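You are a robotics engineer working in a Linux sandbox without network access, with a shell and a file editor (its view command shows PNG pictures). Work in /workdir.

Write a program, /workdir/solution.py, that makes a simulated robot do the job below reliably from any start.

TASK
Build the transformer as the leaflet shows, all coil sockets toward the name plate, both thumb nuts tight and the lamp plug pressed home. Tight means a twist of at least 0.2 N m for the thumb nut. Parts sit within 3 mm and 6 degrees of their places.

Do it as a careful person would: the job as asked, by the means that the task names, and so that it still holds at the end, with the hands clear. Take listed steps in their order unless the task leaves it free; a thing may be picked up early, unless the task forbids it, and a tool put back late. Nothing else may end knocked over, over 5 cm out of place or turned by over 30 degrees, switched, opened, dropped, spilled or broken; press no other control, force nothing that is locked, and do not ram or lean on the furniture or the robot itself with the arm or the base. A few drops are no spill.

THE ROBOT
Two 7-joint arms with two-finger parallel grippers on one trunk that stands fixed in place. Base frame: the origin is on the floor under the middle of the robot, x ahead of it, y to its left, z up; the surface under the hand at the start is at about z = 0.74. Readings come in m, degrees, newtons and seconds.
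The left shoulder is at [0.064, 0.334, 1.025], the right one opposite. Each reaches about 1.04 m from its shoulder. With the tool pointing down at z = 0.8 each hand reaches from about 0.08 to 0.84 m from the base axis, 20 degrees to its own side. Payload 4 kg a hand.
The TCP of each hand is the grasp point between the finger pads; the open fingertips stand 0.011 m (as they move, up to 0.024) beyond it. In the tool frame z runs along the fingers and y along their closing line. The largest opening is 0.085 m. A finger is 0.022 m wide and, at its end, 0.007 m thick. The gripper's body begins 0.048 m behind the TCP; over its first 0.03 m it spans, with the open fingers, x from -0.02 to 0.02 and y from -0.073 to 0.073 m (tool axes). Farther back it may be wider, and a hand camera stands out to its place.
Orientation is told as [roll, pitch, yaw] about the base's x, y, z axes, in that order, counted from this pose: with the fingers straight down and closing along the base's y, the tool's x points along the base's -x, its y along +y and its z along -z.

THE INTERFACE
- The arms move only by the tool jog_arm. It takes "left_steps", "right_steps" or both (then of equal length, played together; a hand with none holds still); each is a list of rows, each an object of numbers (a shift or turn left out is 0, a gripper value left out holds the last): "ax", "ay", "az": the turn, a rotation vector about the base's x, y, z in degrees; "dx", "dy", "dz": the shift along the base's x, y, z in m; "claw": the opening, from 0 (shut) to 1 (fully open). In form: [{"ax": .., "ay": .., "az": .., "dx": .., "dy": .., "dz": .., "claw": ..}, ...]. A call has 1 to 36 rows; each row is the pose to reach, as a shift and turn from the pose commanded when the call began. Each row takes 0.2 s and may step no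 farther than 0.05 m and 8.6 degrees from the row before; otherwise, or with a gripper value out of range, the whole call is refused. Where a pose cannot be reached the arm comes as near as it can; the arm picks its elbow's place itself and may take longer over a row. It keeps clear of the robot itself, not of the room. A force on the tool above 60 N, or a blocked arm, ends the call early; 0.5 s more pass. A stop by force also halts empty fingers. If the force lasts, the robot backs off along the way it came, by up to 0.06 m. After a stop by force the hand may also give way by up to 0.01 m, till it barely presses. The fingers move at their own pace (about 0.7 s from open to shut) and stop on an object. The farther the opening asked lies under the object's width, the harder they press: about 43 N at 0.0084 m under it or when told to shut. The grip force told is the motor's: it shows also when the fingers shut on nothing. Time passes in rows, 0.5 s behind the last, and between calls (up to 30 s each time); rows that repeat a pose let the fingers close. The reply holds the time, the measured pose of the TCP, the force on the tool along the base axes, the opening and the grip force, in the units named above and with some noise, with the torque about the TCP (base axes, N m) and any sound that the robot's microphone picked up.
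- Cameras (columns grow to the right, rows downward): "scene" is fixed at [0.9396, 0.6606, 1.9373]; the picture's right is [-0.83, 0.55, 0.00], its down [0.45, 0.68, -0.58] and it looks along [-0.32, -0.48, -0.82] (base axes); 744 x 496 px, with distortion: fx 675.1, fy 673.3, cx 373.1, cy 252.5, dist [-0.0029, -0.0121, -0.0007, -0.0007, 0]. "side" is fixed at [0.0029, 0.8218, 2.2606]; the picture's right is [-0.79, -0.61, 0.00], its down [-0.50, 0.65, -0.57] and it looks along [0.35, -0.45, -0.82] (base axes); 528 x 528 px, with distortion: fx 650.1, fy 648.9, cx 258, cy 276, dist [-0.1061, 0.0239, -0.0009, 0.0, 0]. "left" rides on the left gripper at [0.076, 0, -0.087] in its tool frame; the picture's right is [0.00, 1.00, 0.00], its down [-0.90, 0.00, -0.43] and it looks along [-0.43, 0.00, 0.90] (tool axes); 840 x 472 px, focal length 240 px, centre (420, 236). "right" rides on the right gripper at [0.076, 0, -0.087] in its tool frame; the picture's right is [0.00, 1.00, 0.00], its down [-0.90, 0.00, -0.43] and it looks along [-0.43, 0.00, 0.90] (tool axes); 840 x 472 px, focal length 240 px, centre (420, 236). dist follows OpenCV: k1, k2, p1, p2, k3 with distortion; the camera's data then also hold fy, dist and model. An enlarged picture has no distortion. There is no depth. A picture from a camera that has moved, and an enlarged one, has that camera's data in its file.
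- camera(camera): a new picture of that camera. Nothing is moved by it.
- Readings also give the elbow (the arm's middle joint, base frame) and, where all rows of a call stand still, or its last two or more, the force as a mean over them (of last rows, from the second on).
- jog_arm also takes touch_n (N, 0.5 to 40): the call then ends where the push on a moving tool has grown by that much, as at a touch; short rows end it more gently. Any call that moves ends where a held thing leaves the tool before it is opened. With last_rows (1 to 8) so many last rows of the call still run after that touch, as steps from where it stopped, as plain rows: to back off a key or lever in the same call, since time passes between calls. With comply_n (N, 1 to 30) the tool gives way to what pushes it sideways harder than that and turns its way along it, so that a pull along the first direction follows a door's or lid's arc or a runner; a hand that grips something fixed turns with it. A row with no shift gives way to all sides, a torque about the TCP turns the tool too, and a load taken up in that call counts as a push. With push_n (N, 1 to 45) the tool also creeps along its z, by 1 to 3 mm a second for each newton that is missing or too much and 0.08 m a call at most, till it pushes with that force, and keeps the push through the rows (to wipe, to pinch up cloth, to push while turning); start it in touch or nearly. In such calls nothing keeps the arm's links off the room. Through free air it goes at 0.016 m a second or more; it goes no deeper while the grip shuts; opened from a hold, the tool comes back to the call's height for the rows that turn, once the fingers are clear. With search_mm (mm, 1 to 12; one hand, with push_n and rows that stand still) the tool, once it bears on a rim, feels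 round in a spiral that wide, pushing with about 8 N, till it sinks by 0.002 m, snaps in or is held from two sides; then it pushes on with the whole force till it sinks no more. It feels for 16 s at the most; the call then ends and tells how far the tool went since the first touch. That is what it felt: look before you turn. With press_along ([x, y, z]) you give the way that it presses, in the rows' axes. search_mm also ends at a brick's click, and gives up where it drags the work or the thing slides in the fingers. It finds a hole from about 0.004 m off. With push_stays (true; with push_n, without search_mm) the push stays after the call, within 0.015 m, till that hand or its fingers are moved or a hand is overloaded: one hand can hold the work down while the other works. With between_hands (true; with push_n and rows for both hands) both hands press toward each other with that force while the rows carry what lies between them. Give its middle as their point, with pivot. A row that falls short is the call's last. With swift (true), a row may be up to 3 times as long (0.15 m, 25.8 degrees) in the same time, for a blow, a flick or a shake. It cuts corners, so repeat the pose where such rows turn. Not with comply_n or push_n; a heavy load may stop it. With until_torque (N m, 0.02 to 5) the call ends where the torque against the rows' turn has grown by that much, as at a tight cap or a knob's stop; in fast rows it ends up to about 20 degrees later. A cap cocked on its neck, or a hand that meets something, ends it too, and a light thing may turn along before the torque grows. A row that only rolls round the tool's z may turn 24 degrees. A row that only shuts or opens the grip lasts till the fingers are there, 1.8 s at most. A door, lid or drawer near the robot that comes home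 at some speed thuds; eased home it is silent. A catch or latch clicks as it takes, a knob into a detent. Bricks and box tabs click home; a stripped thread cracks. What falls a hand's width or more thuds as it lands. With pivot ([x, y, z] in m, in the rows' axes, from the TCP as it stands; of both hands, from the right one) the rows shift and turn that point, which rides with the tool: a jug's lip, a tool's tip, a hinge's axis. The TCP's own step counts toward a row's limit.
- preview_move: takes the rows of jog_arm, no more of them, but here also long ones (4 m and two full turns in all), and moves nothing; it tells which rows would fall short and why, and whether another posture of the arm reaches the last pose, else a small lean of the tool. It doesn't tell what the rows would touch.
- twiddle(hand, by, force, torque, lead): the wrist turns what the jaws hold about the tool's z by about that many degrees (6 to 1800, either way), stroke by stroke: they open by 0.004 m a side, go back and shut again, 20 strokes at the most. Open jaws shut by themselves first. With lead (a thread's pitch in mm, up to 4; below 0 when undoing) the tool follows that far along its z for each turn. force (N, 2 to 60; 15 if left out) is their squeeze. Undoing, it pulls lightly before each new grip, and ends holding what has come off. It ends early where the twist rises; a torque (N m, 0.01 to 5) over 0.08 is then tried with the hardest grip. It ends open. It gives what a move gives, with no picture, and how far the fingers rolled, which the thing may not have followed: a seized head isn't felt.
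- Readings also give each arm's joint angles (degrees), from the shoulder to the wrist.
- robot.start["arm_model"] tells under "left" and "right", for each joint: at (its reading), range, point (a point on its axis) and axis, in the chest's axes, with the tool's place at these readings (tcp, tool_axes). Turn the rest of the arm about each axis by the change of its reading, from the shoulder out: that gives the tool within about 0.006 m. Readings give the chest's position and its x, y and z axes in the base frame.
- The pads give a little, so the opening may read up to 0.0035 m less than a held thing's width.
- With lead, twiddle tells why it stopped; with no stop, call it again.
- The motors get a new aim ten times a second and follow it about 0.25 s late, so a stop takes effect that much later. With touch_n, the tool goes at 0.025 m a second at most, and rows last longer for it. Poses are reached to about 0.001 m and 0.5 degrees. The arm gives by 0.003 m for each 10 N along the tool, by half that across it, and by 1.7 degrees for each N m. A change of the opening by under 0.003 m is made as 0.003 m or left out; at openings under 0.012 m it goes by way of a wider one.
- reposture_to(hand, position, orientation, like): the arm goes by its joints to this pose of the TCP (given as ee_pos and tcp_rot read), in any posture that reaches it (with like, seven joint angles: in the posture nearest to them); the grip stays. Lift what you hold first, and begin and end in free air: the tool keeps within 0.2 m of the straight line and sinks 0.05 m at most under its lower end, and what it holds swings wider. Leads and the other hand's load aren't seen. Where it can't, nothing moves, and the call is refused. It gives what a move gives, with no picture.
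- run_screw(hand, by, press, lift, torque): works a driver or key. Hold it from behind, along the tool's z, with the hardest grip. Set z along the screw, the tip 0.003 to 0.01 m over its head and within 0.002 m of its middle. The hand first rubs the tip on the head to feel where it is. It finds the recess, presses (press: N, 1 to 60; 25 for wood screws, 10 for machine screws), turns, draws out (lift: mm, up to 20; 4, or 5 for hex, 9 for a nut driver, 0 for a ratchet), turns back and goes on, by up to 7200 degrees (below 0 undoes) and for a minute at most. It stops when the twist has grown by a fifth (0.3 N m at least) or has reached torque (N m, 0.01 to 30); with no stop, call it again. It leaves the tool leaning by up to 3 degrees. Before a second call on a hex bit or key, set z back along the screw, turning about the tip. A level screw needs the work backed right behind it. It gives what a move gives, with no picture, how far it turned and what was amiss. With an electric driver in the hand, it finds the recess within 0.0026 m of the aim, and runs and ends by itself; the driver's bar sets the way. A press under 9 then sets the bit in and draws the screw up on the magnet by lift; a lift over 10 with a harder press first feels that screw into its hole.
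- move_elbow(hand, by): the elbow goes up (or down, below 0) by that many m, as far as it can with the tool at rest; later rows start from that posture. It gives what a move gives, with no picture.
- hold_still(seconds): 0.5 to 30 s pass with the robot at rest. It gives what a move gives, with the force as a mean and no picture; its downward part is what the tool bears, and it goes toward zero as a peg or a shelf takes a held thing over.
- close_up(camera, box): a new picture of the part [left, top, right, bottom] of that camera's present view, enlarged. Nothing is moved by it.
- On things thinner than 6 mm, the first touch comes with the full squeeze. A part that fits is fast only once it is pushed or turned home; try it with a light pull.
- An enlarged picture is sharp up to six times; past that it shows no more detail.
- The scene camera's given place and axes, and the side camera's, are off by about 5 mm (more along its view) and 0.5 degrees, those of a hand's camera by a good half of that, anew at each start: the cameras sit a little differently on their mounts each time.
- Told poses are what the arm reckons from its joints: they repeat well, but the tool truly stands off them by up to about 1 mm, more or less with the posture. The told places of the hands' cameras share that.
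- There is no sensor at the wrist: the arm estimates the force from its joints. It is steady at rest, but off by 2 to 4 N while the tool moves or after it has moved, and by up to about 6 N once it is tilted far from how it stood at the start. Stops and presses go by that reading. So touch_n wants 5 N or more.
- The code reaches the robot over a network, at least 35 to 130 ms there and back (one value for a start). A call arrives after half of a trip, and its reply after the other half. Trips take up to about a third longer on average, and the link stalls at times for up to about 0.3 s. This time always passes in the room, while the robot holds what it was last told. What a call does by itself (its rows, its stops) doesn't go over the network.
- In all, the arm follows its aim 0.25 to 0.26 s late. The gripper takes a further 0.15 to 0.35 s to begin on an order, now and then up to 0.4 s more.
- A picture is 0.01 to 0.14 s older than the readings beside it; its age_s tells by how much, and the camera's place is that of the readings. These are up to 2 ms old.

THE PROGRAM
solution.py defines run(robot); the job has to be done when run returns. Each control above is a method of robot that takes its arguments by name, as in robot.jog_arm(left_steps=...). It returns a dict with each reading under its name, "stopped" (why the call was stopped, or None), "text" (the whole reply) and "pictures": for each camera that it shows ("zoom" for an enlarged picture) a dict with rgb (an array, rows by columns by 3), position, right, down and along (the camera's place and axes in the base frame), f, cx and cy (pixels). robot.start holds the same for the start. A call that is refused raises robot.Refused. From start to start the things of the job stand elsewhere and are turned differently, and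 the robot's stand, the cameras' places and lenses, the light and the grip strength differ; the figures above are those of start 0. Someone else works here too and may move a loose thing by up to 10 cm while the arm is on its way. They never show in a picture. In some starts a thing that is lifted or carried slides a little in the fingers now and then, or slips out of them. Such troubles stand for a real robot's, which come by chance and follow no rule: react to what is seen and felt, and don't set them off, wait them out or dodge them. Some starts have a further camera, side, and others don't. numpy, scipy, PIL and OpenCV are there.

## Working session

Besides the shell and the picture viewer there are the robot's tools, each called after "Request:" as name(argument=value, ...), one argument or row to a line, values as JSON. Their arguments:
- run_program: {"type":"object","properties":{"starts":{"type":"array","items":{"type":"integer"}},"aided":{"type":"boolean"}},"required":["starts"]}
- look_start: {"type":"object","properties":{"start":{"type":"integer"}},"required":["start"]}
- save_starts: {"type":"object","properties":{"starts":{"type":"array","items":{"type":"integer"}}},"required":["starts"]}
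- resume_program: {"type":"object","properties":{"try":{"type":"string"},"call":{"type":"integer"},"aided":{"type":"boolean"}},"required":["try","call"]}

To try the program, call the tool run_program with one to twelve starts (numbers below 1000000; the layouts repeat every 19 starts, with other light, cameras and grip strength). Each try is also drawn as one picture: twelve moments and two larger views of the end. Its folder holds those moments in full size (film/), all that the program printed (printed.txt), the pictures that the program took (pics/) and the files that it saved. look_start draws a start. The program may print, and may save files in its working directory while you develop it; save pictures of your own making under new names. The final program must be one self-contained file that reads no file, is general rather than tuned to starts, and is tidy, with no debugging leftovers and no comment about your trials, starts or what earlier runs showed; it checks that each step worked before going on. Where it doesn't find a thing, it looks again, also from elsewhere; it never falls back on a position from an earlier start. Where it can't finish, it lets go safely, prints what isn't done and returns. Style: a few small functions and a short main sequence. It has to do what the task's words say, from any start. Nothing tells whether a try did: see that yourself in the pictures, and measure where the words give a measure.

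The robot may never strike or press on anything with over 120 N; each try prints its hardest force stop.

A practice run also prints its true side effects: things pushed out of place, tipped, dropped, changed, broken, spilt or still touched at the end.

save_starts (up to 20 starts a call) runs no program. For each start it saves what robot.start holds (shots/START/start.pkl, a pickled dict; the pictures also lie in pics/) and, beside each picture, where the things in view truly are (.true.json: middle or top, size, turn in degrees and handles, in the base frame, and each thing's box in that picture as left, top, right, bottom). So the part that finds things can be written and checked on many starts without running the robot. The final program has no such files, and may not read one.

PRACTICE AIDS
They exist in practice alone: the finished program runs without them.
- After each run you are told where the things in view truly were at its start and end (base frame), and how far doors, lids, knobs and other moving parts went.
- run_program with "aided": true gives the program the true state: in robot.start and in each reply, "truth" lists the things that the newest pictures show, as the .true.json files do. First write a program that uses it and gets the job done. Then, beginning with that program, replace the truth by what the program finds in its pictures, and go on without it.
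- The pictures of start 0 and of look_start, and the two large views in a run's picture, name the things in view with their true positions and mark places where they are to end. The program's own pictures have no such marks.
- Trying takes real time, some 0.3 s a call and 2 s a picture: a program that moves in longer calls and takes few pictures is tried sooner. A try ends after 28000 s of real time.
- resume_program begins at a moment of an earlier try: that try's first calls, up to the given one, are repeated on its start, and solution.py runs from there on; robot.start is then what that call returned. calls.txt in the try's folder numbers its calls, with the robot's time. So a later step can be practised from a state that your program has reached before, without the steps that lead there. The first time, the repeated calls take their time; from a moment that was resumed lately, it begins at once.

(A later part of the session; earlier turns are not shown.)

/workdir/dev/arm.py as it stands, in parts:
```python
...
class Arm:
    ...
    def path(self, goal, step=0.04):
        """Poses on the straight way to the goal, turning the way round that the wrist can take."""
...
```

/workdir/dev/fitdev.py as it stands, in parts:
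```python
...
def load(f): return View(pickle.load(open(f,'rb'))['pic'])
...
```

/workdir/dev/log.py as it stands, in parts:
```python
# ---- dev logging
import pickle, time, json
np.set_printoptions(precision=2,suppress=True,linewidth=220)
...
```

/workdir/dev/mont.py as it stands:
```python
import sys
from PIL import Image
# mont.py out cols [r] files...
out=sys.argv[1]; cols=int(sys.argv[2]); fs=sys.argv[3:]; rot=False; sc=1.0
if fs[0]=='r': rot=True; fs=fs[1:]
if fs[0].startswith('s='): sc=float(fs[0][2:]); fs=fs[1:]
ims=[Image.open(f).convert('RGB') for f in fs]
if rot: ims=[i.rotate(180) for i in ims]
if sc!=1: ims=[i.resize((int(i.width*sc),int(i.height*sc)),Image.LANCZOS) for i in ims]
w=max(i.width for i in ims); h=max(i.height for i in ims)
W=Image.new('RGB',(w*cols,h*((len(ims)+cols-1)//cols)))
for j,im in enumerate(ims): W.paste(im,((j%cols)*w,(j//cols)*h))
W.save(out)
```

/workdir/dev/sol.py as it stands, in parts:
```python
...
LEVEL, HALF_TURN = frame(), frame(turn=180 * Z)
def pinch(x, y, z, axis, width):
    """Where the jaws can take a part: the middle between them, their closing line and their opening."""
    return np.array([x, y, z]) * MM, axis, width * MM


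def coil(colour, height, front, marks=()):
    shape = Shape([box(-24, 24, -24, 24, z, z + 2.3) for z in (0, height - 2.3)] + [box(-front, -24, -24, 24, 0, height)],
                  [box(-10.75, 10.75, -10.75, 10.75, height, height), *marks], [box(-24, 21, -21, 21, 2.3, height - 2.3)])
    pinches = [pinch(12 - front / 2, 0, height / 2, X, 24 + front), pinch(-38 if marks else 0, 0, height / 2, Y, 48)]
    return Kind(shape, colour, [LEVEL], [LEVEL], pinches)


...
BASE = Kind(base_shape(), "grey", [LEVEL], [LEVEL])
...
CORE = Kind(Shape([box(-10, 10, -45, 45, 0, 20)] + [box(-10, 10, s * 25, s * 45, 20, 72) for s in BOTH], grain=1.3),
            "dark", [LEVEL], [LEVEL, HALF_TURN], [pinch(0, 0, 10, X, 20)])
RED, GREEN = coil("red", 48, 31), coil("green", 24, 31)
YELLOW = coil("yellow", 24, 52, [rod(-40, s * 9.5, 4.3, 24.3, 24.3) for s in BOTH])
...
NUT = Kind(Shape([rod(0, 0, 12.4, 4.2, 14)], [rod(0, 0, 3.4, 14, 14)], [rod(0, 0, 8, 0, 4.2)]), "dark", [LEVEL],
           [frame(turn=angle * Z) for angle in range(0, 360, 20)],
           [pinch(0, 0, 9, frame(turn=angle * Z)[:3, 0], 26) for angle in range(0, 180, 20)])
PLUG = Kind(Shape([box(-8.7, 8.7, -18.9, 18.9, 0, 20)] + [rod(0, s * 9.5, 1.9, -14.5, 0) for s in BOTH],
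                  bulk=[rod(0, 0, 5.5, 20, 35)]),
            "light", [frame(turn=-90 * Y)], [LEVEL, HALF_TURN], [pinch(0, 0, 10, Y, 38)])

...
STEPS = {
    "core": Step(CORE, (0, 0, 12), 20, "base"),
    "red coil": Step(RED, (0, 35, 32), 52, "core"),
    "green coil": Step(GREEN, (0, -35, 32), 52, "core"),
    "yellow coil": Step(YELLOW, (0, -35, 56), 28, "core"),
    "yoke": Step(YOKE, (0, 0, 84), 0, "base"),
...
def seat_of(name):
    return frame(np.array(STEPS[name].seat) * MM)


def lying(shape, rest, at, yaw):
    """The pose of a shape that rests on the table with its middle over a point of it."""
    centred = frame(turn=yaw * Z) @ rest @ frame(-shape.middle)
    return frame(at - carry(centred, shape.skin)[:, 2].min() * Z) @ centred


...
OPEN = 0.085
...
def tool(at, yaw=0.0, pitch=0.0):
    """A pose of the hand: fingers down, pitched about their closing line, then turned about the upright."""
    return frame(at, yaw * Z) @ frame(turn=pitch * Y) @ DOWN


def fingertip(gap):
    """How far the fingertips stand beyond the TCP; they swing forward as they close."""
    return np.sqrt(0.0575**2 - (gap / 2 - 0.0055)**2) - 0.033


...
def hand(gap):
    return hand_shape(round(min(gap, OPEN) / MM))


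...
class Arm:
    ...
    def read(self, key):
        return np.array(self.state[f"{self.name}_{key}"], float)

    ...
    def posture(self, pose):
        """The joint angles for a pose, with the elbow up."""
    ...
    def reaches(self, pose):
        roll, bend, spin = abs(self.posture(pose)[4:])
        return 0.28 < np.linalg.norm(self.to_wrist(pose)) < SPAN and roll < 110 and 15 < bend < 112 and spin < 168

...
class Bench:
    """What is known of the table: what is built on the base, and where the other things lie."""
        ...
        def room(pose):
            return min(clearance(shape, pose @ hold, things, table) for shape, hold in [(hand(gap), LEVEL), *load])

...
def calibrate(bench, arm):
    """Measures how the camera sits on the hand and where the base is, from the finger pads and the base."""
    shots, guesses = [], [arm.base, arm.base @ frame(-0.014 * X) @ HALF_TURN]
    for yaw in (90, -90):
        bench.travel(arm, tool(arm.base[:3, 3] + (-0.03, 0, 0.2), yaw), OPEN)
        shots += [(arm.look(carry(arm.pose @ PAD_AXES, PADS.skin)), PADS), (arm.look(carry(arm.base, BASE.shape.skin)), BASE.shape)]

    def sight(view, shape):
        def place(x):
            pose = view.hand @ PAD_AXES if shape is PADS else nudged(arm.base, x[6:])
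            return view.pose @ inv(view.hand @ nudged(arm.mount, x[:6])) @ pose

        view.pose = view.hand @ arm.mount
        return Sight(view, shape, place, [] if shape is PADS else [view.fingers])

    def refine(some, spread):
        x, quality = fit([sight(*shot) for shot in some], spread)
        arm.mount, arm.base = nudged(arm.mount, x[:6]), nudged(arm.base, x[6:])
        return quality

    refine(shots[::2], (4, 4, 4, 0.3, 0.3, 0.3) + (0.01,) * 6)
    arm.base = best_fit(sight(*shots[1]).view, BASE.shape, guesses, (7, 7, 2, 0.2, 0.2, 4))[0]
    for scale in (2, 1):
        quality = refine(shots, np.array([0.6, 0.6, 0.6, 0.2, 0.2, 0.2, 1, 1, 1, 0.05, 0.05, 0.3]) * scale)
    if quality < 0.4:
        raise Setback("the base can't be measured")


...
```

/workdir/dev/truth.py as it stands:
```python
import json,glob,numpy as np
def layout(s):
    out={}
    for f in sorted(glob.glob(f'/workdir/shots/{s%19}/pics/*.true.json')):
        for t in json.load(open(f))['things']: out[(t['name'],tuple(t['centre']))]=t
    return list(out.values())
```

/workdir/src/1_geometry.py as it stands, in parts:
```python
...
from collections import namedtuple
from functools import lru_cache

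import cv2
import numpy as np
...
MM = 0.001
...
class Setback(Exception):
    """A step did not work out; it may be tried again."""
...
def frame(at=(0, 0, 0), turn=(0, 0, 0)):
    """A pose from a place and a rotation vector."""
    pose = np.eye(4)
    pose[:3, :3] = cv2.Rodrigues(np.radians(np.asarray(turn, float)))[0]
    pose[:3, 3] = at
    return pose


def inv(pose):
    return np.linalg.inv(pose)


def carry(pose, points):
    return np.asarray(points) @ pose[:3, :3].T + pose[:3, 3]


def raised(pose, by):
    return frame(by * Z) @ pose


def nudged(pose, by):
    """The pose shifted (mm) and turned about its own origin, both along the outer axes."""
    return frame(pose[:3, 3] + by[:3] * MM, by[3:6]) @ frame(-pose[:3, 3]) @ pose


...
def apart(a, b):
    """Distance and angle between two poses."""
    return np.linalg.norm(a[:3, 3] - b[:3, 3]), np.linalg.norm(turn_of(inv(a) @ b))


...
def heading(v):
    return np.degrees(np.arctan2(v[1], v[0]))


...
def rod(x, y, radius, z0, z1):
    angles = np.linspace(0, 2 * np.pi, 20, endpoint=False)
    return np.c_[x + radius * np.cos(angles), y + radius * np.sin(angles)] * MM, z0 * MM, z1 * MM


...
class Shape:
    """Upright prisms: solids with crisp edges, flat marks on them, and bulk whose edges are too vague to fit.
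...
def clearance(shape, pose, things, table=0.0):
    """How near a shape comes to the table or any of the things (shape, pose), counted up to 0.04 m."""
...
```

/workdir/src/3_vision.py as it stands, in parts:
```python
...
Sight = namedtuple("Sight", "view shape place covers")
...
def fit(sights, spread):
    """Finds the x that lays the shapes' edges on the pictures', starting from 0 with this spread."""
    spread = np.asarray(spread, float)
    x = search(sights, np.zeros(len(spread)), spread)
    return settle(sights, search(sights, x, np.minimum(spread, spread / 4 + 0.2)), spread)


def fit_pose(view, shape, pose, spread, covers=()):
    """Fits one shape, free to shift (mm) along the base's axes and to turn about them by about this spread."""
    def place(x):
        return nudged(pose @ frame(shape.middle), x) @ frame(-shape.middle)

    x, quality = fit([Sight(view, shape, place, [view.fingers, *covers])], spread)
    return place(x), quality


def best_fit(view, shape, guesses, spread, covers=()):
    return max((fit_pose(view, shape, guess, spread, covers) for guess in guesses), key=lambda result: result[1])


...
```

```bash
cd /workdir && sed -i 's/^import pickle, time, json/import pickle, time, json, warnings; warnings.simplefilter("ignore")/' dev/log.py; cut -c1-220 runs/010_start0/log.txt; ls runs/010_start0; python3 dev/mont.py /tmp/m.png 2 runs/010_start0/f0*.jpg
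```

```text
  #1 t10.9 l repo {'hand': 'left'} -> [ 300.4  500.  1050.5] [   0.3    0.1 -179.8] F[-0.1  0.1  0.8] M[-0.02 -0.11  0.02] g85.2/0.1
  #2 t17.1 r repo {'hand': 'right'} -> [ 299.4 -500.2 1050.4] [   0.1   -0.1 -180. ] F[ 1.3 -1.3 -0.4] M[0.16 0.14 0.07] g85.2/0.1
  #3 t21.3 l jog_18  -> [ 459.5  169.9 1039.7] [ -0.1  -0.1 179.9] F[-1.5  0.5  0.7] M[-0.06 -0.29  0.01] g85.2/0.0 left joints allow a turn about the tool's z of: [250.0, -160.0]
  #4 look left f=240
  #5 t24.3 l jog_12  -> [ 660.4  170.4 1039.9] [ -0.2  15.1 179.9] F[-1.6  0.1 -0.8] M[-0.05 -0.19 -0.15] g85.2/0.1 left joints allow a turn about the tool's z of: [220.0, -170.0]
  #6 look left f=240
  #7 t29.5 l jog_18  -> [600.7  -0.9 939.7] [ 0.1 -0.  90. ] F[-1.3 -0.7  0.8] M[ 0.06 -0.06  0.06] g85.2/0.1 left joints allow a turn about the tool's z of: [140.0, -240.0]
  #8 look left f=637
  #9 look left f=402
  #10 t34.6 l jog_22  -> [601.1  -0.6 940.3] [  -0.1   -0.1 -118.6] F[-1.  -0.6  0.1] M[ 0.04 -0.06 -0.16] g85.2/0.0 left joints allow a turn about the tool's z of: [290.0, -90.0]
  #11 t36.8 l jog_8  -> [600.8  -0.8 940.2] [  0.   -0.1 -90. ] F[ 0.1  0.9 -0.5] M[-0.15  0.09 -0.08] g85.2/0.2 left joints allow a turn about the tool's z of: [320.0, -60.0]
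  #12 look left f=637
  #13 look left f=402
     fit PADS+PADS q=0.66 x=[ 2.98  3.57 -6.62  0.09  0.51  0.05  0.    0.    0.    0.    0.    0.  ] n=772 0.1s
     fit BASE q=0.48 x=[ 2.23 -9.87 -1.68  0.02  0.23 -0.16] n=1334 0.2s
     fit BASE q=0.16 x=[ 2.68 -9.93 -1.72  0.06 -0.02 -0.08] n=1338 0.2s
     fit PADS+BASE+PADS+BASE q=0.50 x=[ 0.04  0.21  0.08  0.07 -0.05  0.05  0.18  0.18  0.23  0.03 -0.02 -0.05] n=3434 0.4s
     fit PADS+BASE+PADS+BASE q=0.50 x=[ 0.01  0.02  0.01  0.   -0.    0.01 -0.01  0.    0.01  0.01  0.01 -0.01] n=3434 0.4s
  #14 t43.2 l jog_22  -> [ 300.2  500.5 1050.2] [ -0.2  -0.1 180. ] F[ 0.1 -1.2  0.2] M[ 0.16 -0.15 -0.02] g85.2/0.0 left joints allow a turn about the tool's z of: [140.0, -210.0]
  #15 t44.4 l jog_3  -> [ 300.5  500.1 1050. ] [  -0.2   -0.2 -179.9] F[ 0.1 -1.1  0.4] M[ 0.15 -0.14 -0.01] g85.2/0.0 left joints allow a turn about the tool's z of: [140.0, -210.0]
  #16 t48.6 r jog_18  -> [ 460.5 -169.8 1039.3] [   0.     0.  -179.9] F[ 0.6 -0.8 -1.4] M[ 0.07  0.   -0.12] g85.2/0.1 right joints allow a turn about the tool's z of: [160.0, -250.0]
  #17 look right f=240
  #18 t51.6 r jog_12  -> [ 660.2 -170.1 1040.1] [  -0.1   14.8 -179.9] F[ 1.2 -0.9 -2.5] M[ 0.23  0.14 -0.08] g85.2/0.0 right joints allow a turn about the tool's z of: [170.0, -220.0]
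  #19 look right f=240
  #20 t56.7 r jog_18  -> [607.4 -14.6 940.2] [-0.1  0.3 89.9] F[ 1.7 -0.8 -2.8] M[ 0.25  0.19 -0.05] g85.2/0.1 right joints allow a turn about the tool's z of: [60.0, -320.0]
  #21 look right f=637
  #22 look right f=403
  #23 t61.8 r jog_22  -> [607.6 -14.5 939.9] [   0.3   -0.1 -119. ] F[ 1.4 -0.9 -1. ] M[ 0.23 -0.07 -0.07] g85.2/0.0 right joints allow a turn about the tool's z of: [210.0, -170.0]
  #24 t64.0 r jog_8  -> [608.  -15.1 940.1] [  0.   -0.  -90.1] F[ 0.6 -1.2 -0.3] M[ 0.12  0.08 -0.15] g85.2/0.0 right joints allow a turn about the tool's z of: [240.0, -140.0]
  #25 look right f=637
  #26 look right f=401
     fit PADS+PADS q=0.67 x=[-1.04 -2.07 -4.01 -0.03  0.19 -0.18  0.    0.    0.    0.    0.    0.  ] n=772 0.1s
     fit BASE q=0.44 x=[-2.48  4.3  -0.4  -0.03  0.01 -0.13] n=1336 0.2s
     fit BASE q=0.34 x=[11.52  4.26 -0.03 -0.07 -0.12 -0.14] n=1337 0.2s
     fit PADS+BASE+PADS+BASE q=0.50 x=[ 0.11  0.01  0.11  0.01 -0.09 -0.01 -0.06  0.28  0.47  0.01  0.03 -0.  ] n=3441 0.4s
     fit PADS+BASE+PADS+BASE q=0.50 x=[ 0.   -0.   -0.   -0.   -0.   -0.   -0.    0.01 -0.01  0.    0.01 -0.  ] n=3441 0.4s
left base [633.2 -10.3 738.5] [ 0.06  0.21 -0.21] mount [ 3.8  0.1 -7.2] [ 0.46 -0.19  0.03]
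right base [635.2 -10.4 740.1] [-0.02  0.05 -0.13] mount [-2.1  2.5 -3.1] [ 0.1   0.1  -0.16]
left nut [612.3 268.4 747.1] [0. 0. 0.]
right nut [ 608.3 -269.3  747.1] [0. 0. 0.]
yoke [521.2 333.4 750.1] [  0.    0.  172.5]
core [738.  242.3 776.1] [ 0.   0.  97.5]
red coil [715.5 156.4 764.1] [   0.     0.  -127.5]
green coil [753.1  48.7 752.1] [  0.   0. -15.]
yellow coil [ 596.2 -188.2  752.1] [   0.    0. -105.]
clamp bar [447.1  48.  745.1] [  0.   0. 120.]
lamp plug [ 436.1 -132.6  748.8] [142.5 -90.    0. ]
calls.txt
f008_PADS.jpg
f009_BASE.jpg
f012_PADS.jpg
f013_BASE.jpg
f021_PADS.jpg
f022_BASE.jpg
f025_PADS.jpg
f026_BASE.jpg
film
film.png
log.txt
pics
printed.txt
solution.py
survey.pkl
```

View /tmp/m.png

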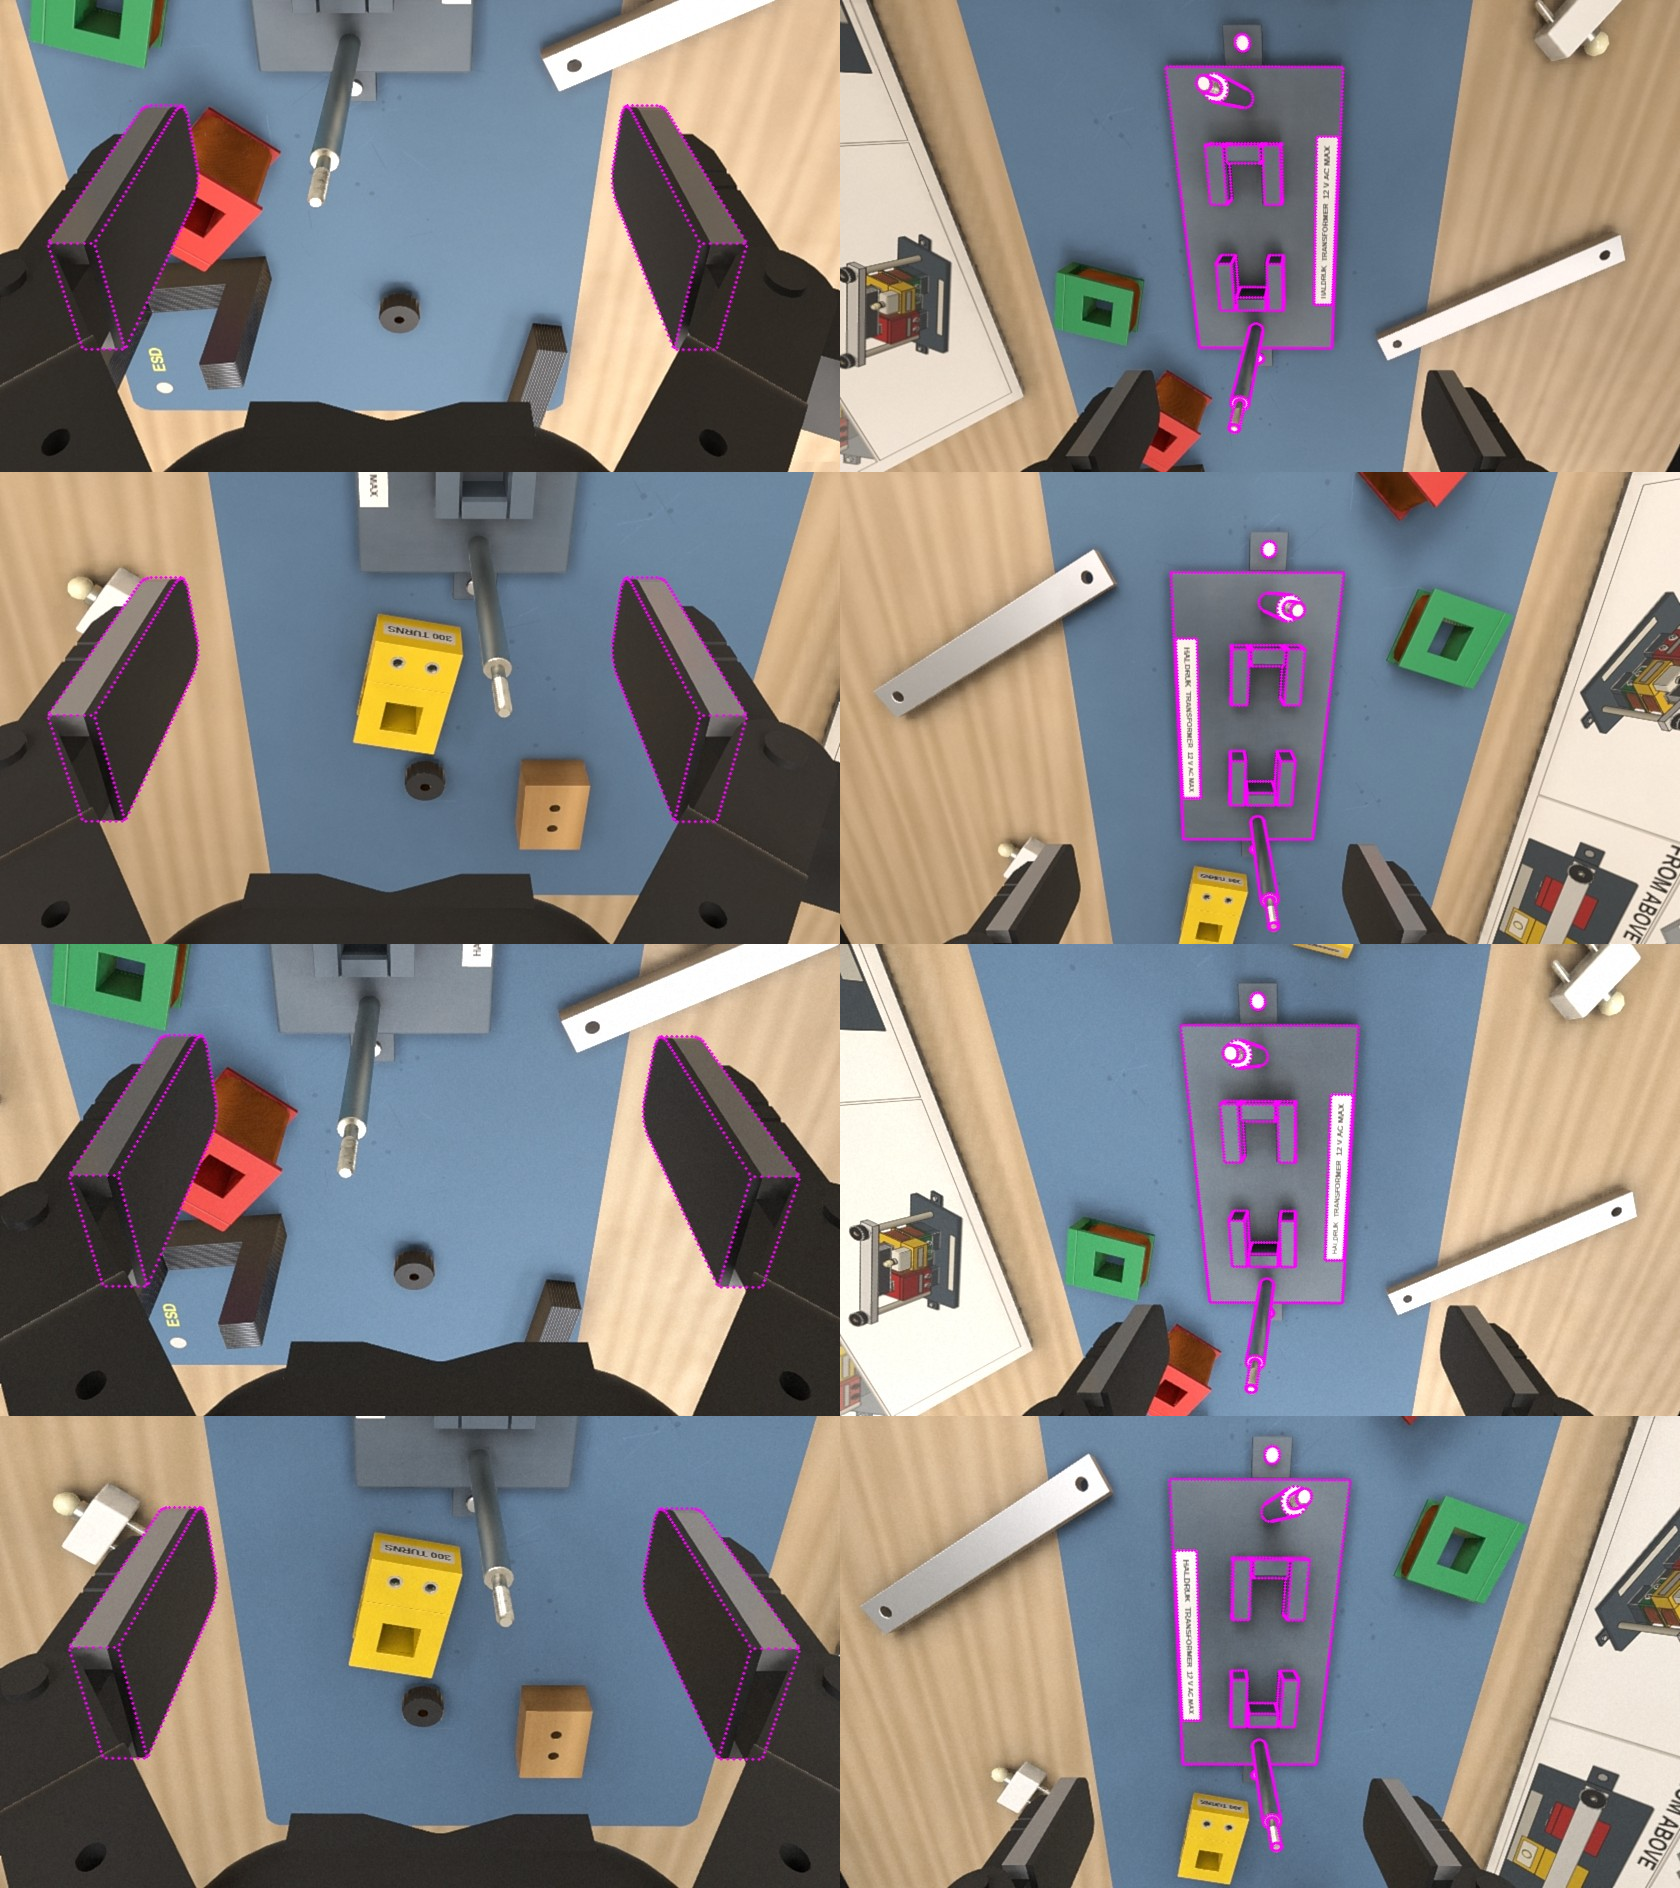

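```bash
cd /workdir && python3 - <<'E'
s=open('src/5_bench.py').read()
s=s.replace("    shots, guesses = [], [arm.base, arm.base @ frame(-0.014 * X) @ HALF_TURN]\n","    shots = []\n")
s=s.replace("best_fit(sight(*shots[1]).view, BASE.shape, guesses, (7, 7, 2, 0.2, 0.2, 4))[0]","fit_pose(sight(*shots[1]).view, BASE.shape, arm.base, (7, 7, 2, 0.1, 0.1, 4))[0]")
s=s.replace("""    for scale in (2, 1):
        quality = refine(shots, np.array([0.6, 0.6, 0.6, 0.2, 0.2, 0.2, 1, 1, 1, 0.05, 0.05, 0.3]) * scale)
    if quality < 0.4:""","""    if refine(shots, (1, 1, 1, 0.4, 0.4, 0.4, 2, 2, 2, 0.1, 0.1, 0.6)) < 0.3:""")
open('src/5_bench.py','w').write(s)
s=open('src/3_vision.py').read()
old=s[s.index('def fit_pose'):s.index('def best_fit')]
new='''def fit_pose(view, shape, pose, spread, covers=(), axes=LEVEL):
    """Fits a shape whose pose is given in these axes, free to shift (mm) along and turn about them by the spread."""
    def moved(x):
        return nudged(pose @ frame(shape.middle), x) @ frame(-shape.middle)

    x, quality = fit([Sight(view, shape, lambda x: axes @ moved(x), [view.fingers, *covers])], spread)
    return moved(x), quality


'''
s=s.replace(old,new)
open('src/3_vision.py','w').write(s)
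s=open('src/2_kit.py').read()
s=s.replace("pinches = [pinch(12 - front / 2, 0, height / 2, X, 24 + front), pinch(-38 if marks else 0, 0, height / 2, Y, 48)]",
"pinches = [pinch(12 - front / 2, 0, height / 2, X, 24 + front), pinch(-38 if marks else 0, 0, height / 2, Y, 48)]")
s=s.replace('"dark", [LEVEL], [LEVEL, HALF_TURN], [pinch(0, 0, 10, X, 20)])\nRED','"dark", [LEVEL], [LEVEL, HALF_TURN], [pinch(0, 0, 16, X, 20)])\nRED')
s=s.replace('"dark", [LEVEL], [LEVEL, HALF_TURN], [pinch(0, 0, 10, X, 20)])\nBAR','"dark", [LEVEL], [LEVEL, HALF_TURN], [pinch(0, 0, 12, X, 20)])\nBAR')
s=s.replace("pinch(0, 0, 9, frame","pinch(0, 0, 11, frame").replace("pinch(0, 0, 10, Y, 38)","pinch(0, 0, 14, Y, 38)")
s=s.replace("from functools import lru_cache\n","")
open('src/2_kit.py','w').write(s)
s=open('src/1_geometry.py').read()
s=s.replace("from functools import lru_cache\n","from functools import lru_cache\nfrom itertools import product\n")
open('src/1_geometry.py','w').write(s)
E
cat > src/6_plan.py <<'E'


# ---------------------------------------------------------------- choosing grasps

Grasp = namedtuple("Grasp", "arm pose hold width")  # the hand's pose, and the part's pose in the hand
BITE = 0.008  # how far the fingertips reach past a pinch
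PITCHES = (0, 10, -10, 20, -20, 30, -30, 45, -45, 60, -60)


def grasps(bench, name, pose, leans=(0,)):
    """The ways within reach to take a part that lies at this pose, the plainest first."""
    pinches, found = STEPS[name].kind.pinches, []
    for arm, (point, axis, width), turn in product(bench.arms, pinches, (90, -90)):
        line = pose[:3, :3] @ axis
        for pitch, lean in product(PITCHES if abs(line[2]) < 0.3 else (), leans):
            square, leant = (tool(carry(pose, point), heading(line) + turn, pitch) @ frame(turn=angle * X)
                             @ frame((BITE - fingertip(width)) * Z) for angle in (0, lean))
            lift = max(0, 0.002 - clearance(hand(width), leant, [], arm.base[2, 3]))
            at = raised(leant, lift)
            if lift < 0.008 and arm.reaches(at) and arm.reaches(raised(at, 0.03)):
                cost = abs(pitch) / 20 + abs(lean) / 4 + (width != pinches[0][2]) + sum(np.array(apart(arm.pose, at)) * (1, 0.002))
                found.append((cost, Grasp(arm, at, inv(raised(square, lift)) @ pose, width)))
    return [grasp for _, grasp in sorted(found, key=lambda entry: entry[0])]


def opening(bench, name, grasp, part, at):
    """How wide the hand can open round a part and on its way down to it; None if there is no room."""
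    things = bench.things(grasp.arm, name) + [(STEPS[name].kind.shape, part)]
    for gap in (min(OPEN, grasp.width + 0.018), grasp.width + 0.008):
        if all(clearance(hand(gap), raised(at, up), things) > (gap - grasp.width) / 5 for up in (0, 0.015, 0.04)):
            return gap


def can_put(bench, name, grasp, goal, slide=0):
    at = goal @ inv(grasp.hold)
    return (at[2, 2] < -0.45 and grasp.arm.reaches(at) and grasp.arm.reaches(raised(at, slide * MM + 0.015))
            and clearance(hand(grasp.width), at, [], grasp.arm.base[2, 3]) > 0.001 and opening(bench, name, grasp, goal, at))


def seat_for(bench, name, grasp):
    """The part's pose in its seat, turned so that this grasp can put it there; None if it can't."""
    step, arm = STEPS[name], grasp.arm
    seats = [arm.base @ seat_of(name) @ twin for twin in step.kind.twins]
    for seat in sorted(seats, key=lambda seat: abs(arm.posture(seat @ inv(grasp.hold))[6])):
        if (step.kind is not NUT or grasp.hold[2, 2] < -0.995) and can_put(bench, name, grasp, seat, step.slide):
            return seat


def direct_plan(bench, name, pose):
    for grasp in grasps(bench, name, pose):
        seat = seat_for(bench, name, grasp)
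        if seat is not None and opening(bench, name, grasp, pose, grasp.pose):
            return grasp, seat


def free_spots(bench, name):
    """Places on the table before the base where a part may be laid down, the nearest first."""
    base, shape = bench.arms[0].base, STEPS[name].kind.shape
    post = Shape([], bulk=[rod(0, 0, np.hypot(*(shape.high - shape.low)[:2]) / 2 / MM, 0, 60)])
    offsets = sorted(product(np.arange(-0.25, 0.01, 0.04), np.arange(-0.32, 0.33, 0.04)), key=lambda offset: np.hypot(*offset))
    places = [base[:3, 3] + (*offset, 0) for offset in offsets]
    return [at for at in places if clearance(post, frame(at), bench.things(bench.arms[0], name)) > 0.025]


def plan(bench, name):
    """How to take a part and where to: its seat, or else a free spot from which it can be taken there."""
    pose, kind = bench.loose[name], STEPS[name].kind
    direct = direct_plan(bench, name, pose)
    if direct:
        return direct
    stages = [lying(kind.shape, rest, at, yaw) for at in free_spots(bench, name)[:12:2] for rest in kind.rests for yaw in range(0, 360, 45)]
    leads_on = lru_cache(None)(lambda index: direct_plan(bench, name, stages[index]))
    for grasp in grasps(bench, name, pose, (0, 8, -8, 16, -16)):
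        if opening(bench, name, grasp, pose, grasp.pose):
            for index, stage in enumerate(stages):
                if can_put(bench, name, grasp, stage) and leads_on(index):
                    return grasp, stage
    raise Setback(f"the {name} can't be taken as it lies")
E
cat > dev/pl.py <<'E'
import pickle,sys,glob,time,re
sys.path.insert(0,'/workdir/dev')
from sol import *
from truth import layout
np.set_printoptions(precision=0,suppress=True,linewidth=200)
class R: pass
TN={'horseshoe core':'core','iron yoke':'yoke'}
def make(s):
    r=R(); r.start=dict(pickle.load(open(f'/workdir/shots/{s}/start.pkl','rb'))); b=Bench(r); L=layout(s)
    lf=[t for t in L if 'transformer leaflet' in t['name']]; res=[t for t in L if t['name']=='blue resistor']; h=[t for t in L if t['name']=='lamp holder']
    c=np.array(h[0]['centre'])+(-.055,.28,0) if h else np.array(res[0]['centre'])+(.098,-.617,0)
    for a in b.arms:
        a.base=frame((c[0],c[1],.74)); r.start[a.name+'_ee_pos']=a.home[:3,3]; r.start[a.name+'_tcp_rot']=[0,0,180]
    b.holder=frame((c[0]+.055,c[1]-.28,.74))
    if lf: b.leaflet=frame((*lf[0]['centre'][:2],.74),(lf[0]['yaw']+90)*Z)@frame((-.097,0,0),90*X)
    nuts=sorted([t for t in L if t['name']=='thumb nut' and abs(t['centre'][1])<.5],key=lambda t:t['centre'][1])
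    for t in L:
        n=TN.get(t['name'],t['name'])
        if n=='thumb nut': n='right nut' if t is nuts[0] else 'left nut'
        if n in STEPS: k=STEPS[n].kind; b.loose[n]=lying(k.shape,k.rests[0],np.array([*t['centre'][:2],.74]),t['yaw']+90)
    return b
def desc(g,goal):
    at=goal@inv(g.hold); f=lambda T:f"{heading(T[:,1])-90:.0f}/{np.degrees(np.arccos(-T[2,2].clip(-1,1))):.0f}"
    return f"{g.arm.name[0]}{g.width*1000:.0f}:{f(g.pose)}>{f(at)}"
if __name__=='__main__':
  for s in range(19):
    b=make(s); out=[]; t=time.time()
    for n in STEPS:
        if n not in b.loose: out.append(n+' unseen'); b.built[n]=seat_of(n); continue
        try:
            g,goal=plan(b,n); d=desc(g,goal)
            if apart(goal,g.arm.base@seat_of(n))[0]>.005:
                b.loose[n]=goal; g,goal=plan(b,n); d='*'+d+'+'+desc(g,goal)
        except Setback as e: d='FAIL'
        out.append(n[:3]+' '+d); del b.loose[n]; b.built[n]=seat_of(n)
    print(s,'leaf' if b.leaflet is not None else '',' '.join(out),f'{time.time()-t:.1f}s')
E
dev/build.sh; python3 dev/pl.py
```

```text
0  cor l20:-174/0>-270/0 red l55:-220/0>-90/0 gre r55:-106/20>-270/20 yel r76:-192/0>-90/0 yok l20:-99/0>90/0 cla l22:-152/0>90/0 lef l26:-171/0>-210/0 rig r26:-179/0>-150/0 lam r38:-219/45>0/45 0.5sTraceback (most recent call last):
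  File "/workdir/dev/pl.py", line 27, in <module>
    b=make(s); out=[]; t=time.time()
  File "/workdir/dev/pl.py", line 11, in make
    c=np.array(h[0]['centre'])+(-.055,.28,0) if h else np.array(res[0]['centre'])+(.098,-.617,0)
                                                                ~~~^^^
IndexError: list index out of range
```

```bash
cd /workdir && python3 - <<'E'
import sys; sys.path.insert(0,'dev')
from truth import layout
for s in range(19): print(s,[(t['name'][:9],t['centre'][:2],t['yaw']) for t in layout(s) if t['name'] in('lamp holder','blue resistor') or 'leaflet' in t['name']], len([t for t in layout(s) if abs(t['centre'][1])<.5]))
E
```

```text
0 [('blue resi', [0.537, 0.607], -90.0)] 9
1 [] 9
2 [] 9
3 [('lamp hold', [0.64, -0.34], -90.0)] 10
4 [('lamp hold', [0.69, -0.24], -90.0), ('blue resi', [0.537, 0.657], -90.0)] 10
5 [('lamp hold', [0.64, -0.29], -90.0)] 10
6 [('blue resi', [0.537, 0.557], -90.0)] 9
7 [('lamp hold', [0.64, -0.24], -90.0), ('blue resi', [0.487, 0.657], -90.0)] 10
8 [('lamp hold', [0.69, -0.24], -90.0)] 10
9 [] 9
10 [('lamp hold', [0.64, -0.29], -90.0)] 10
11 [('lamp hold', [0.64, -0.24], -90.0)] 10
12 [('lamp hold', [0.69, -0.24], -90.0)] 10
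13 [('lamp hold', [0.64, -0.29], -90.0)] 10
14 [('lamp hold', [0.69, -0.24], -90.0)] 10
15 [] 9
16 [] 9
17 [('lamp hold', [0.64, -0.24], -90.0)] 10
18 [('lamp hold', [0.69, -0.29], -90.0)] 10
```

```bash
cd /workdir && python3 - <<'E'
s=open('dev/pl.py').read()
s=s.replace("    c=np.array(h[0]","    KN={1:(.635,.04),2:(.585,-.11),9:(.61,-.01),15:(.61,-.01),16:(.61,-.01)}\n    c=KN[s] if s in KN else np.array(h[0]")
s=s.replace("    if lf: b.leaflet","    LF={0:(850,-68,1),1:(843,118,-5),2:(792,-165,2),3:(774,-185,8),4:(850,50,-1),5:(781,-60,0),6:(792,-167,2),7:(790,100,-4),8:(849,-60,1),12:(857,140,-3),14:(840,130,9)}\n    if s in LF: b.leaflet=frame((LF[s][0]*MM,LF[s][1]*MM,.74),LF[s][2]*Z)@frame(turn=90*X)\n    if lf: b.leaflet")
open('dev/pl.py','w').write(s)
E
python3 dev/pl.py
```

```text
0 leaf cor l20:-174/0>-270/0 red l55:-220/0>-90/0 gre r55:-106/20>-270/20 yel r76:-192/0>-90/0 yok l20:-99/0>90/0 cla l22:-152/0>90/0 lef l26:-171/0>-210/0 rig r26:-179/0>-150/0 lam r38:-219/45>0/45 0.5s
1 leaf cor l20:-102/0>90/0 red r55:-255/0>-90/0 gre r55:-263/0>90/0 yel r76:-178/0>-90/0 yok l20:-250/0>-270/0 cla l22:-139/0>90/0 lef l26:-186/0>-210/0 rig *l26:-184/10>-110/10+l26:-190/0>-210/0 lam r38:-63/45>0/45 1.1s
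2 leaf cor l20:-110/0>90/0 red l55:90/0>90/0 gre r55:-107/0>90/0 yel r76:-154/0>90/0 yok r20:-136/0>-90/0 cla l22:-143/0>90/0 lef l26:-184/0>-210/0 rig r26:-185/0>-170/0 lam l38:-148/30>0/60 0.4s
3 leaf cor r20:-94/0>-90/0 red l55:-209/0>-90/0 gre r55:-156/0>-90/0 yel r76:-256/0>-90/0 yok l20:-146/0>90/0 cla l22:-211/0>90/0 lef l26:-185/0>-210/0 rig r26:-180/0>-170/0 lam *r38:-266/0>-180/0+l38:-180/30>0/60 0.5s
4 leaf cor l20:-144/0>90/0 red l55:-170/0>-270/0 gre l55:-181/0>-270/0 yel r76:-106/0>-90/0 yok l20:-189/0>90/0 cla l22:-249/20>-270/20 lef l26:-170/0>-210/0 rig r26:-171/0>-150/0 lam l38:-200/45>0/45 0.4s
5 leaf cor l20:-138/0>90/0 red l55:-252/0>90/0 gre r55:-119/0>-90/0 yel r76:-228/0>-90/0 yok l20:-262/0>-270/0 cla r22:-183/0>-90/0 lef l26:-185/0>-210/0 rig r26:-170/0>-150/0 lam l38:-242/30>0/60 0.4s
6 leaf cor l20:-125/0>90/0 red l55:-150/0>-270/0 gre *r48:-176/10>-180/10+r55:90/0>90/0 yel r76:-243/0>90/0 yok l20:-185/0>90/0 cla r22:-159/0>-90/0 lef l26:-186/0>-210/0 rig r26:-174/0>-170/0 lam l38:90/30>0/60 0.7s
7 leaf cor l20:-121/0>90/0 red l55:-96/0>-90/0 gre l55:-129/0>90/0 yel r76:-170/10>-90/10 yok l20:-97/0>-270/0 cla l22:-175/0>90/0 lef l26:-183/0>-210/0 rig r26:-189/0>-150/0 lam r38:-100/45>-180/45 0.4s
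8 leaf cor l20:-264/0>90/0 red l55:-176/0>90/0 gre r55:-119/0>-270/0 yel r76:-105/0>-90/0 yok l20:-232/0>-270/0 cla l22:-199/0>-270/0 lef *l26:-175/10>-150/10+l26:-190/0>-210/0 rig *r26:-175/10>-70/10+l26:-190/0>-210/0 lam *r38:55/0>0/0+r38:-180/45>0/45 1.8s
9  cor l20:-147/0>-270/0 red l55:-103/0>-90/0 gre r55:-184/0>90/0 yel r76:-142/0>90/0 yok l20:-122/0>-270/0 cla r22:-179/0>-90/0 lef l26:-187/0>-210/0 rig r26:-180/0>-150/0 lam l38:-171/30>0/60 0.3s
10  cor l20:-196/0>90/0 red l55:-150/0>-270/0 gre r55:-204/0>-90/0 yel r76:-199/10>-90/10 yok l20:-211/0>-270/0 cla r22:-212/0>-90/0 lef l26:-183/0>-210/0 rig r26:-91/0>-150/0 lam *r38:-148/0>0/0+l38:-180/30>0/60 0.5s
11  cor l20:-261/0>90/0 red l55:-164/0>-90/0 gre r55:-204/0>-90/0 yel r76:-209/0>-90/0 yok l20:-256/0>-270/0 cla r22:-191/0>-90/0 lef l26:-175/0>-210/0 rig r26:-182/0>-150/0 lam *r38:-138/0>0/0+r38:-180/45>0/45 0.5s
12 leaf cor l20:-256/0>-270/0 red l55:-185/0>-90/0 gre *r55:-219/20>-90/20+r55:90/0>90/0 yel r76:-185/20>-90/20 yok l20:-193/0>-270/0 cla l22:-127/0>90/0 lef l26:-170/0>-190/0 rig r26:-176/0>-150/0 lam FAIL 0.9s
13  cor l20:-253/0>90/0 red l55:-151/0>90/0 gre r55:-121/0>90/0 yel r76:-190/0>-270/0 yok l20:-223/0>90/0 cla r22:-130/0>-90/0 lef l26:-185/0>-210/0 rig r26:-189/0>-150/0 lam l38:-92/30>-180/60 0.3s
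14 leaf cor l20:-244/0>-270/0 red l55:-138/0>90/0 gre r55:-181/0>-270/0 yel r76:-187/10>90/10 yok l20:-175/0>90/0 cla l22:-269/0>90/0 lef l26:-178/0>-210/0 rig *r26:-174/20>-190/20+l26:-190/0>-210/0 lam r38:-203/45>0/45 0.9s
15  cor l20:-235/0>-270/0 red l55:-111/0>-90/0 gre r55:-257/0>-270/0 yel r76:-155/0>90/0 yok l20:-91/0>90/0 cla l22:-103/0>-270/0 lef *l26:-167/10>-70/10+r26:-190/0>-150/0 rig r26:-185/0>-150/0 lam r38:79/45>-180/45 1.3s
16  cor *l20:-263/8>90/0+r20:90/0>-90/0 red l55:-231/0>90/0 gre r55:-198/10>90/10 yel r76:-200/0>90/0 yok l20:-168/0>90/0 cla r22:-134/0>-90/0 lef l26:-182/0>-210/0 rig r26:-186/0>-150/0 lam r38:-94/45>0/45 0.7s
17  cor FAIL red l55:-227/0>90/0 gre r55:-267/0>-270/0 yel r76:-161/0>-270/0 yok l20:-147/0>-270/0 cla l22:-108/0>90/0 lef l26:-186/0>-210/0 rig r26:-179/0>-150/0 lam *r38:-105/0>-0/0+r38:-180/45>0/45 0.9s
18  cor l20:-129/0>90/0 red l55:-144/0>90/0 gre r55:-125/0>-90/0 yel r76:-189/0>90/0 yok l20:-251/0>90/0 cla l22:-256/20>-270/20 lef l26:-180/0>-210/0 rig r26:-185/0>-150/0 lam r38:-221/45>0/45 0.3s
```

```bash
cd /workdir && cat > /tmp/a.py <<'E'
import sys; sys.path.insert(0,'dev')
from pl import *
np.set_printoptions(precision=1)
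for s,n in ((12,'lamp plug'),(17,'core')):
    b=make(s)
    for m in STEPS:
        if m==n: break
        del b.loose[m]; b.built[m]=seat_of(m)
    pose=b.loose[n]; print(s,n,pose[:3,3]*1000,b.arms[0].base[:3,3],[(k,v[:2,3]*1000) for k,v in b.loose.items()])
    G=grasps(b,n,pose,(0,8,-8,16,-16)); print(len(G))
    res=[]
    for g in G:
        c=[min(clearance(hand(g.width+.008),raised(g.pose,u),[t]) for u in (0,.015,.04))*1000 for t in b.things(g.arm,n)+[(STEPS[n].kind.shape,pose)]]
        res.append((min(c),desc(g,pose),np.array(c)))
    for r in sorted(res,key=lambda r:-r[0])[:5]: print(r[1:])
E
python3 /tmp/a.py
```

```text
12 lamp plug [555.5   8.8 748.7] [0.6 0.  0.7] [('lamp plug', array([555.5,   8.8]))]
97
('r38:-241/21>-244/20', array([-1.1, 21.1,  5.9, 10.7,  2. , 14.2, 14. , 40. , 33.4, 40. , 40. ,  2.8]))
('r38:-61/21>-64/20', array([-1.1, 21.1,  5.9, 10.7,  2. , 14.2, 14. , 40. , 40. , 40. , 40. ,  2.8]))
('r38:-240/31>-244/30', array([-1.2, 21. ,  7. , 13.2,  2.2, 18.2, 18. , 40. , 40. , 40. , 40. ,  2.6]))
('r38:-60/31>-64/30', array([-1.2, 21. ,  7. , 13.2,  2.2, 18.2, 18. , 40. , 40. , 40. , 40. ,  2.6]))
('r38:-238/46>-244/45', array([-1.6, 22.3,  9.7, 13.1,  2.7, 22.3, 24.1, 40. , 40. , 40. , 40. ,  2.8]))
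17 core [655.  70. 740.] [0.6 0.  0.7] [('core', array([655.,  70.])), ('red coil', array([350.6, 221.4])), ('green coil', array([ 650.5, -111.8])), ('yellow coil', array([ 705.4, -234.8])), ('yoke', array([519., 345.])), ('clamp bar', array([410.,  74.])), ('left nut', array([605., 355.])), ('right nut', array([433., -74.])), ('lamp plug', array([ 723.3, -114.9]))]
117
('l20:76/10>76/10', array([ 0.6, 40. , 40. , 40. , 40. , 40. , 40. , 40. , 40. , 40. ,  2. ]))
('l20:-104/10>-104/10', array([ 0.6, 40. , 40. , 40. , 40. , 40. , 40. , 40. , 40. , 40. ,  2. ]))
('l20:-104/10>-104/10', array([ 0.2, 40. , 40. , 40. , 40. , 40. , 40. , 40. , 40. , 40. ,  2. ]))
('l20:76/10>76/10', array([ 0.2, 40. , 40. , 40. , 40. , 40. , 40. , 40. , 40. , 40. ,  2. ]))
('r20:-104/10>-104/10', array([ 0.2, 40. , 40. , 40. , 40. , 40. , 40. , 40. , 40. , 40. ,  2. ]))
```

```bash
cd /workdir && ls runs/009_start12/pics; python3 - <<'E'
from PIL import Image
import glob
a=Image.open(sorted(glob.glob('runs/009_start12/pics/0*_right.png'))[1]).rotate(180).crop((440,220,740,440)).resize((900,660),Image.LANCZOS)
b=Image.open('shots/17/pics/000_scene.png')
import json
t=[t for t in json.load(open('shots/17/pics/000_scene.true.json'))['things'] if 'core' in t['name']][0]; print(t)
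x,y=(t['box'][0]+t['box'][2])//2,(t['box'][1]+t['box'][3])//2
b=b.crop((x-100,y-80,x+100,y+66)).resize((900,660),Image.LANCZOS)
W=Image.new('RGB',(1800,660)); W.paste(a,(0,0)); W.paste(b,(900,0)); W.save('/tmp/m.png')
E
```

```text
000_left.json
000_left.png
000_right.json
000_right.png
000_scene.json
000_scene.png
000_side.json
000_side.png
006_right.json
006_right.png
009_right.json
009_right.png
010_zoom.json
010_zoom.png
014_left.json
014_left.png
017_left.json
017_left.png
018_zoom.json
018_zoom.png
{'name': 'horseshoe core', 'centre': [0.655, 0.07, 0.776], 'size': [0.09, 0.02, 0.072], 'yaw': 76.0, 'tilt': 0, 'foot_top_z': [0.74, 0.812], 'box': [330, 221, 364, 274]}
```

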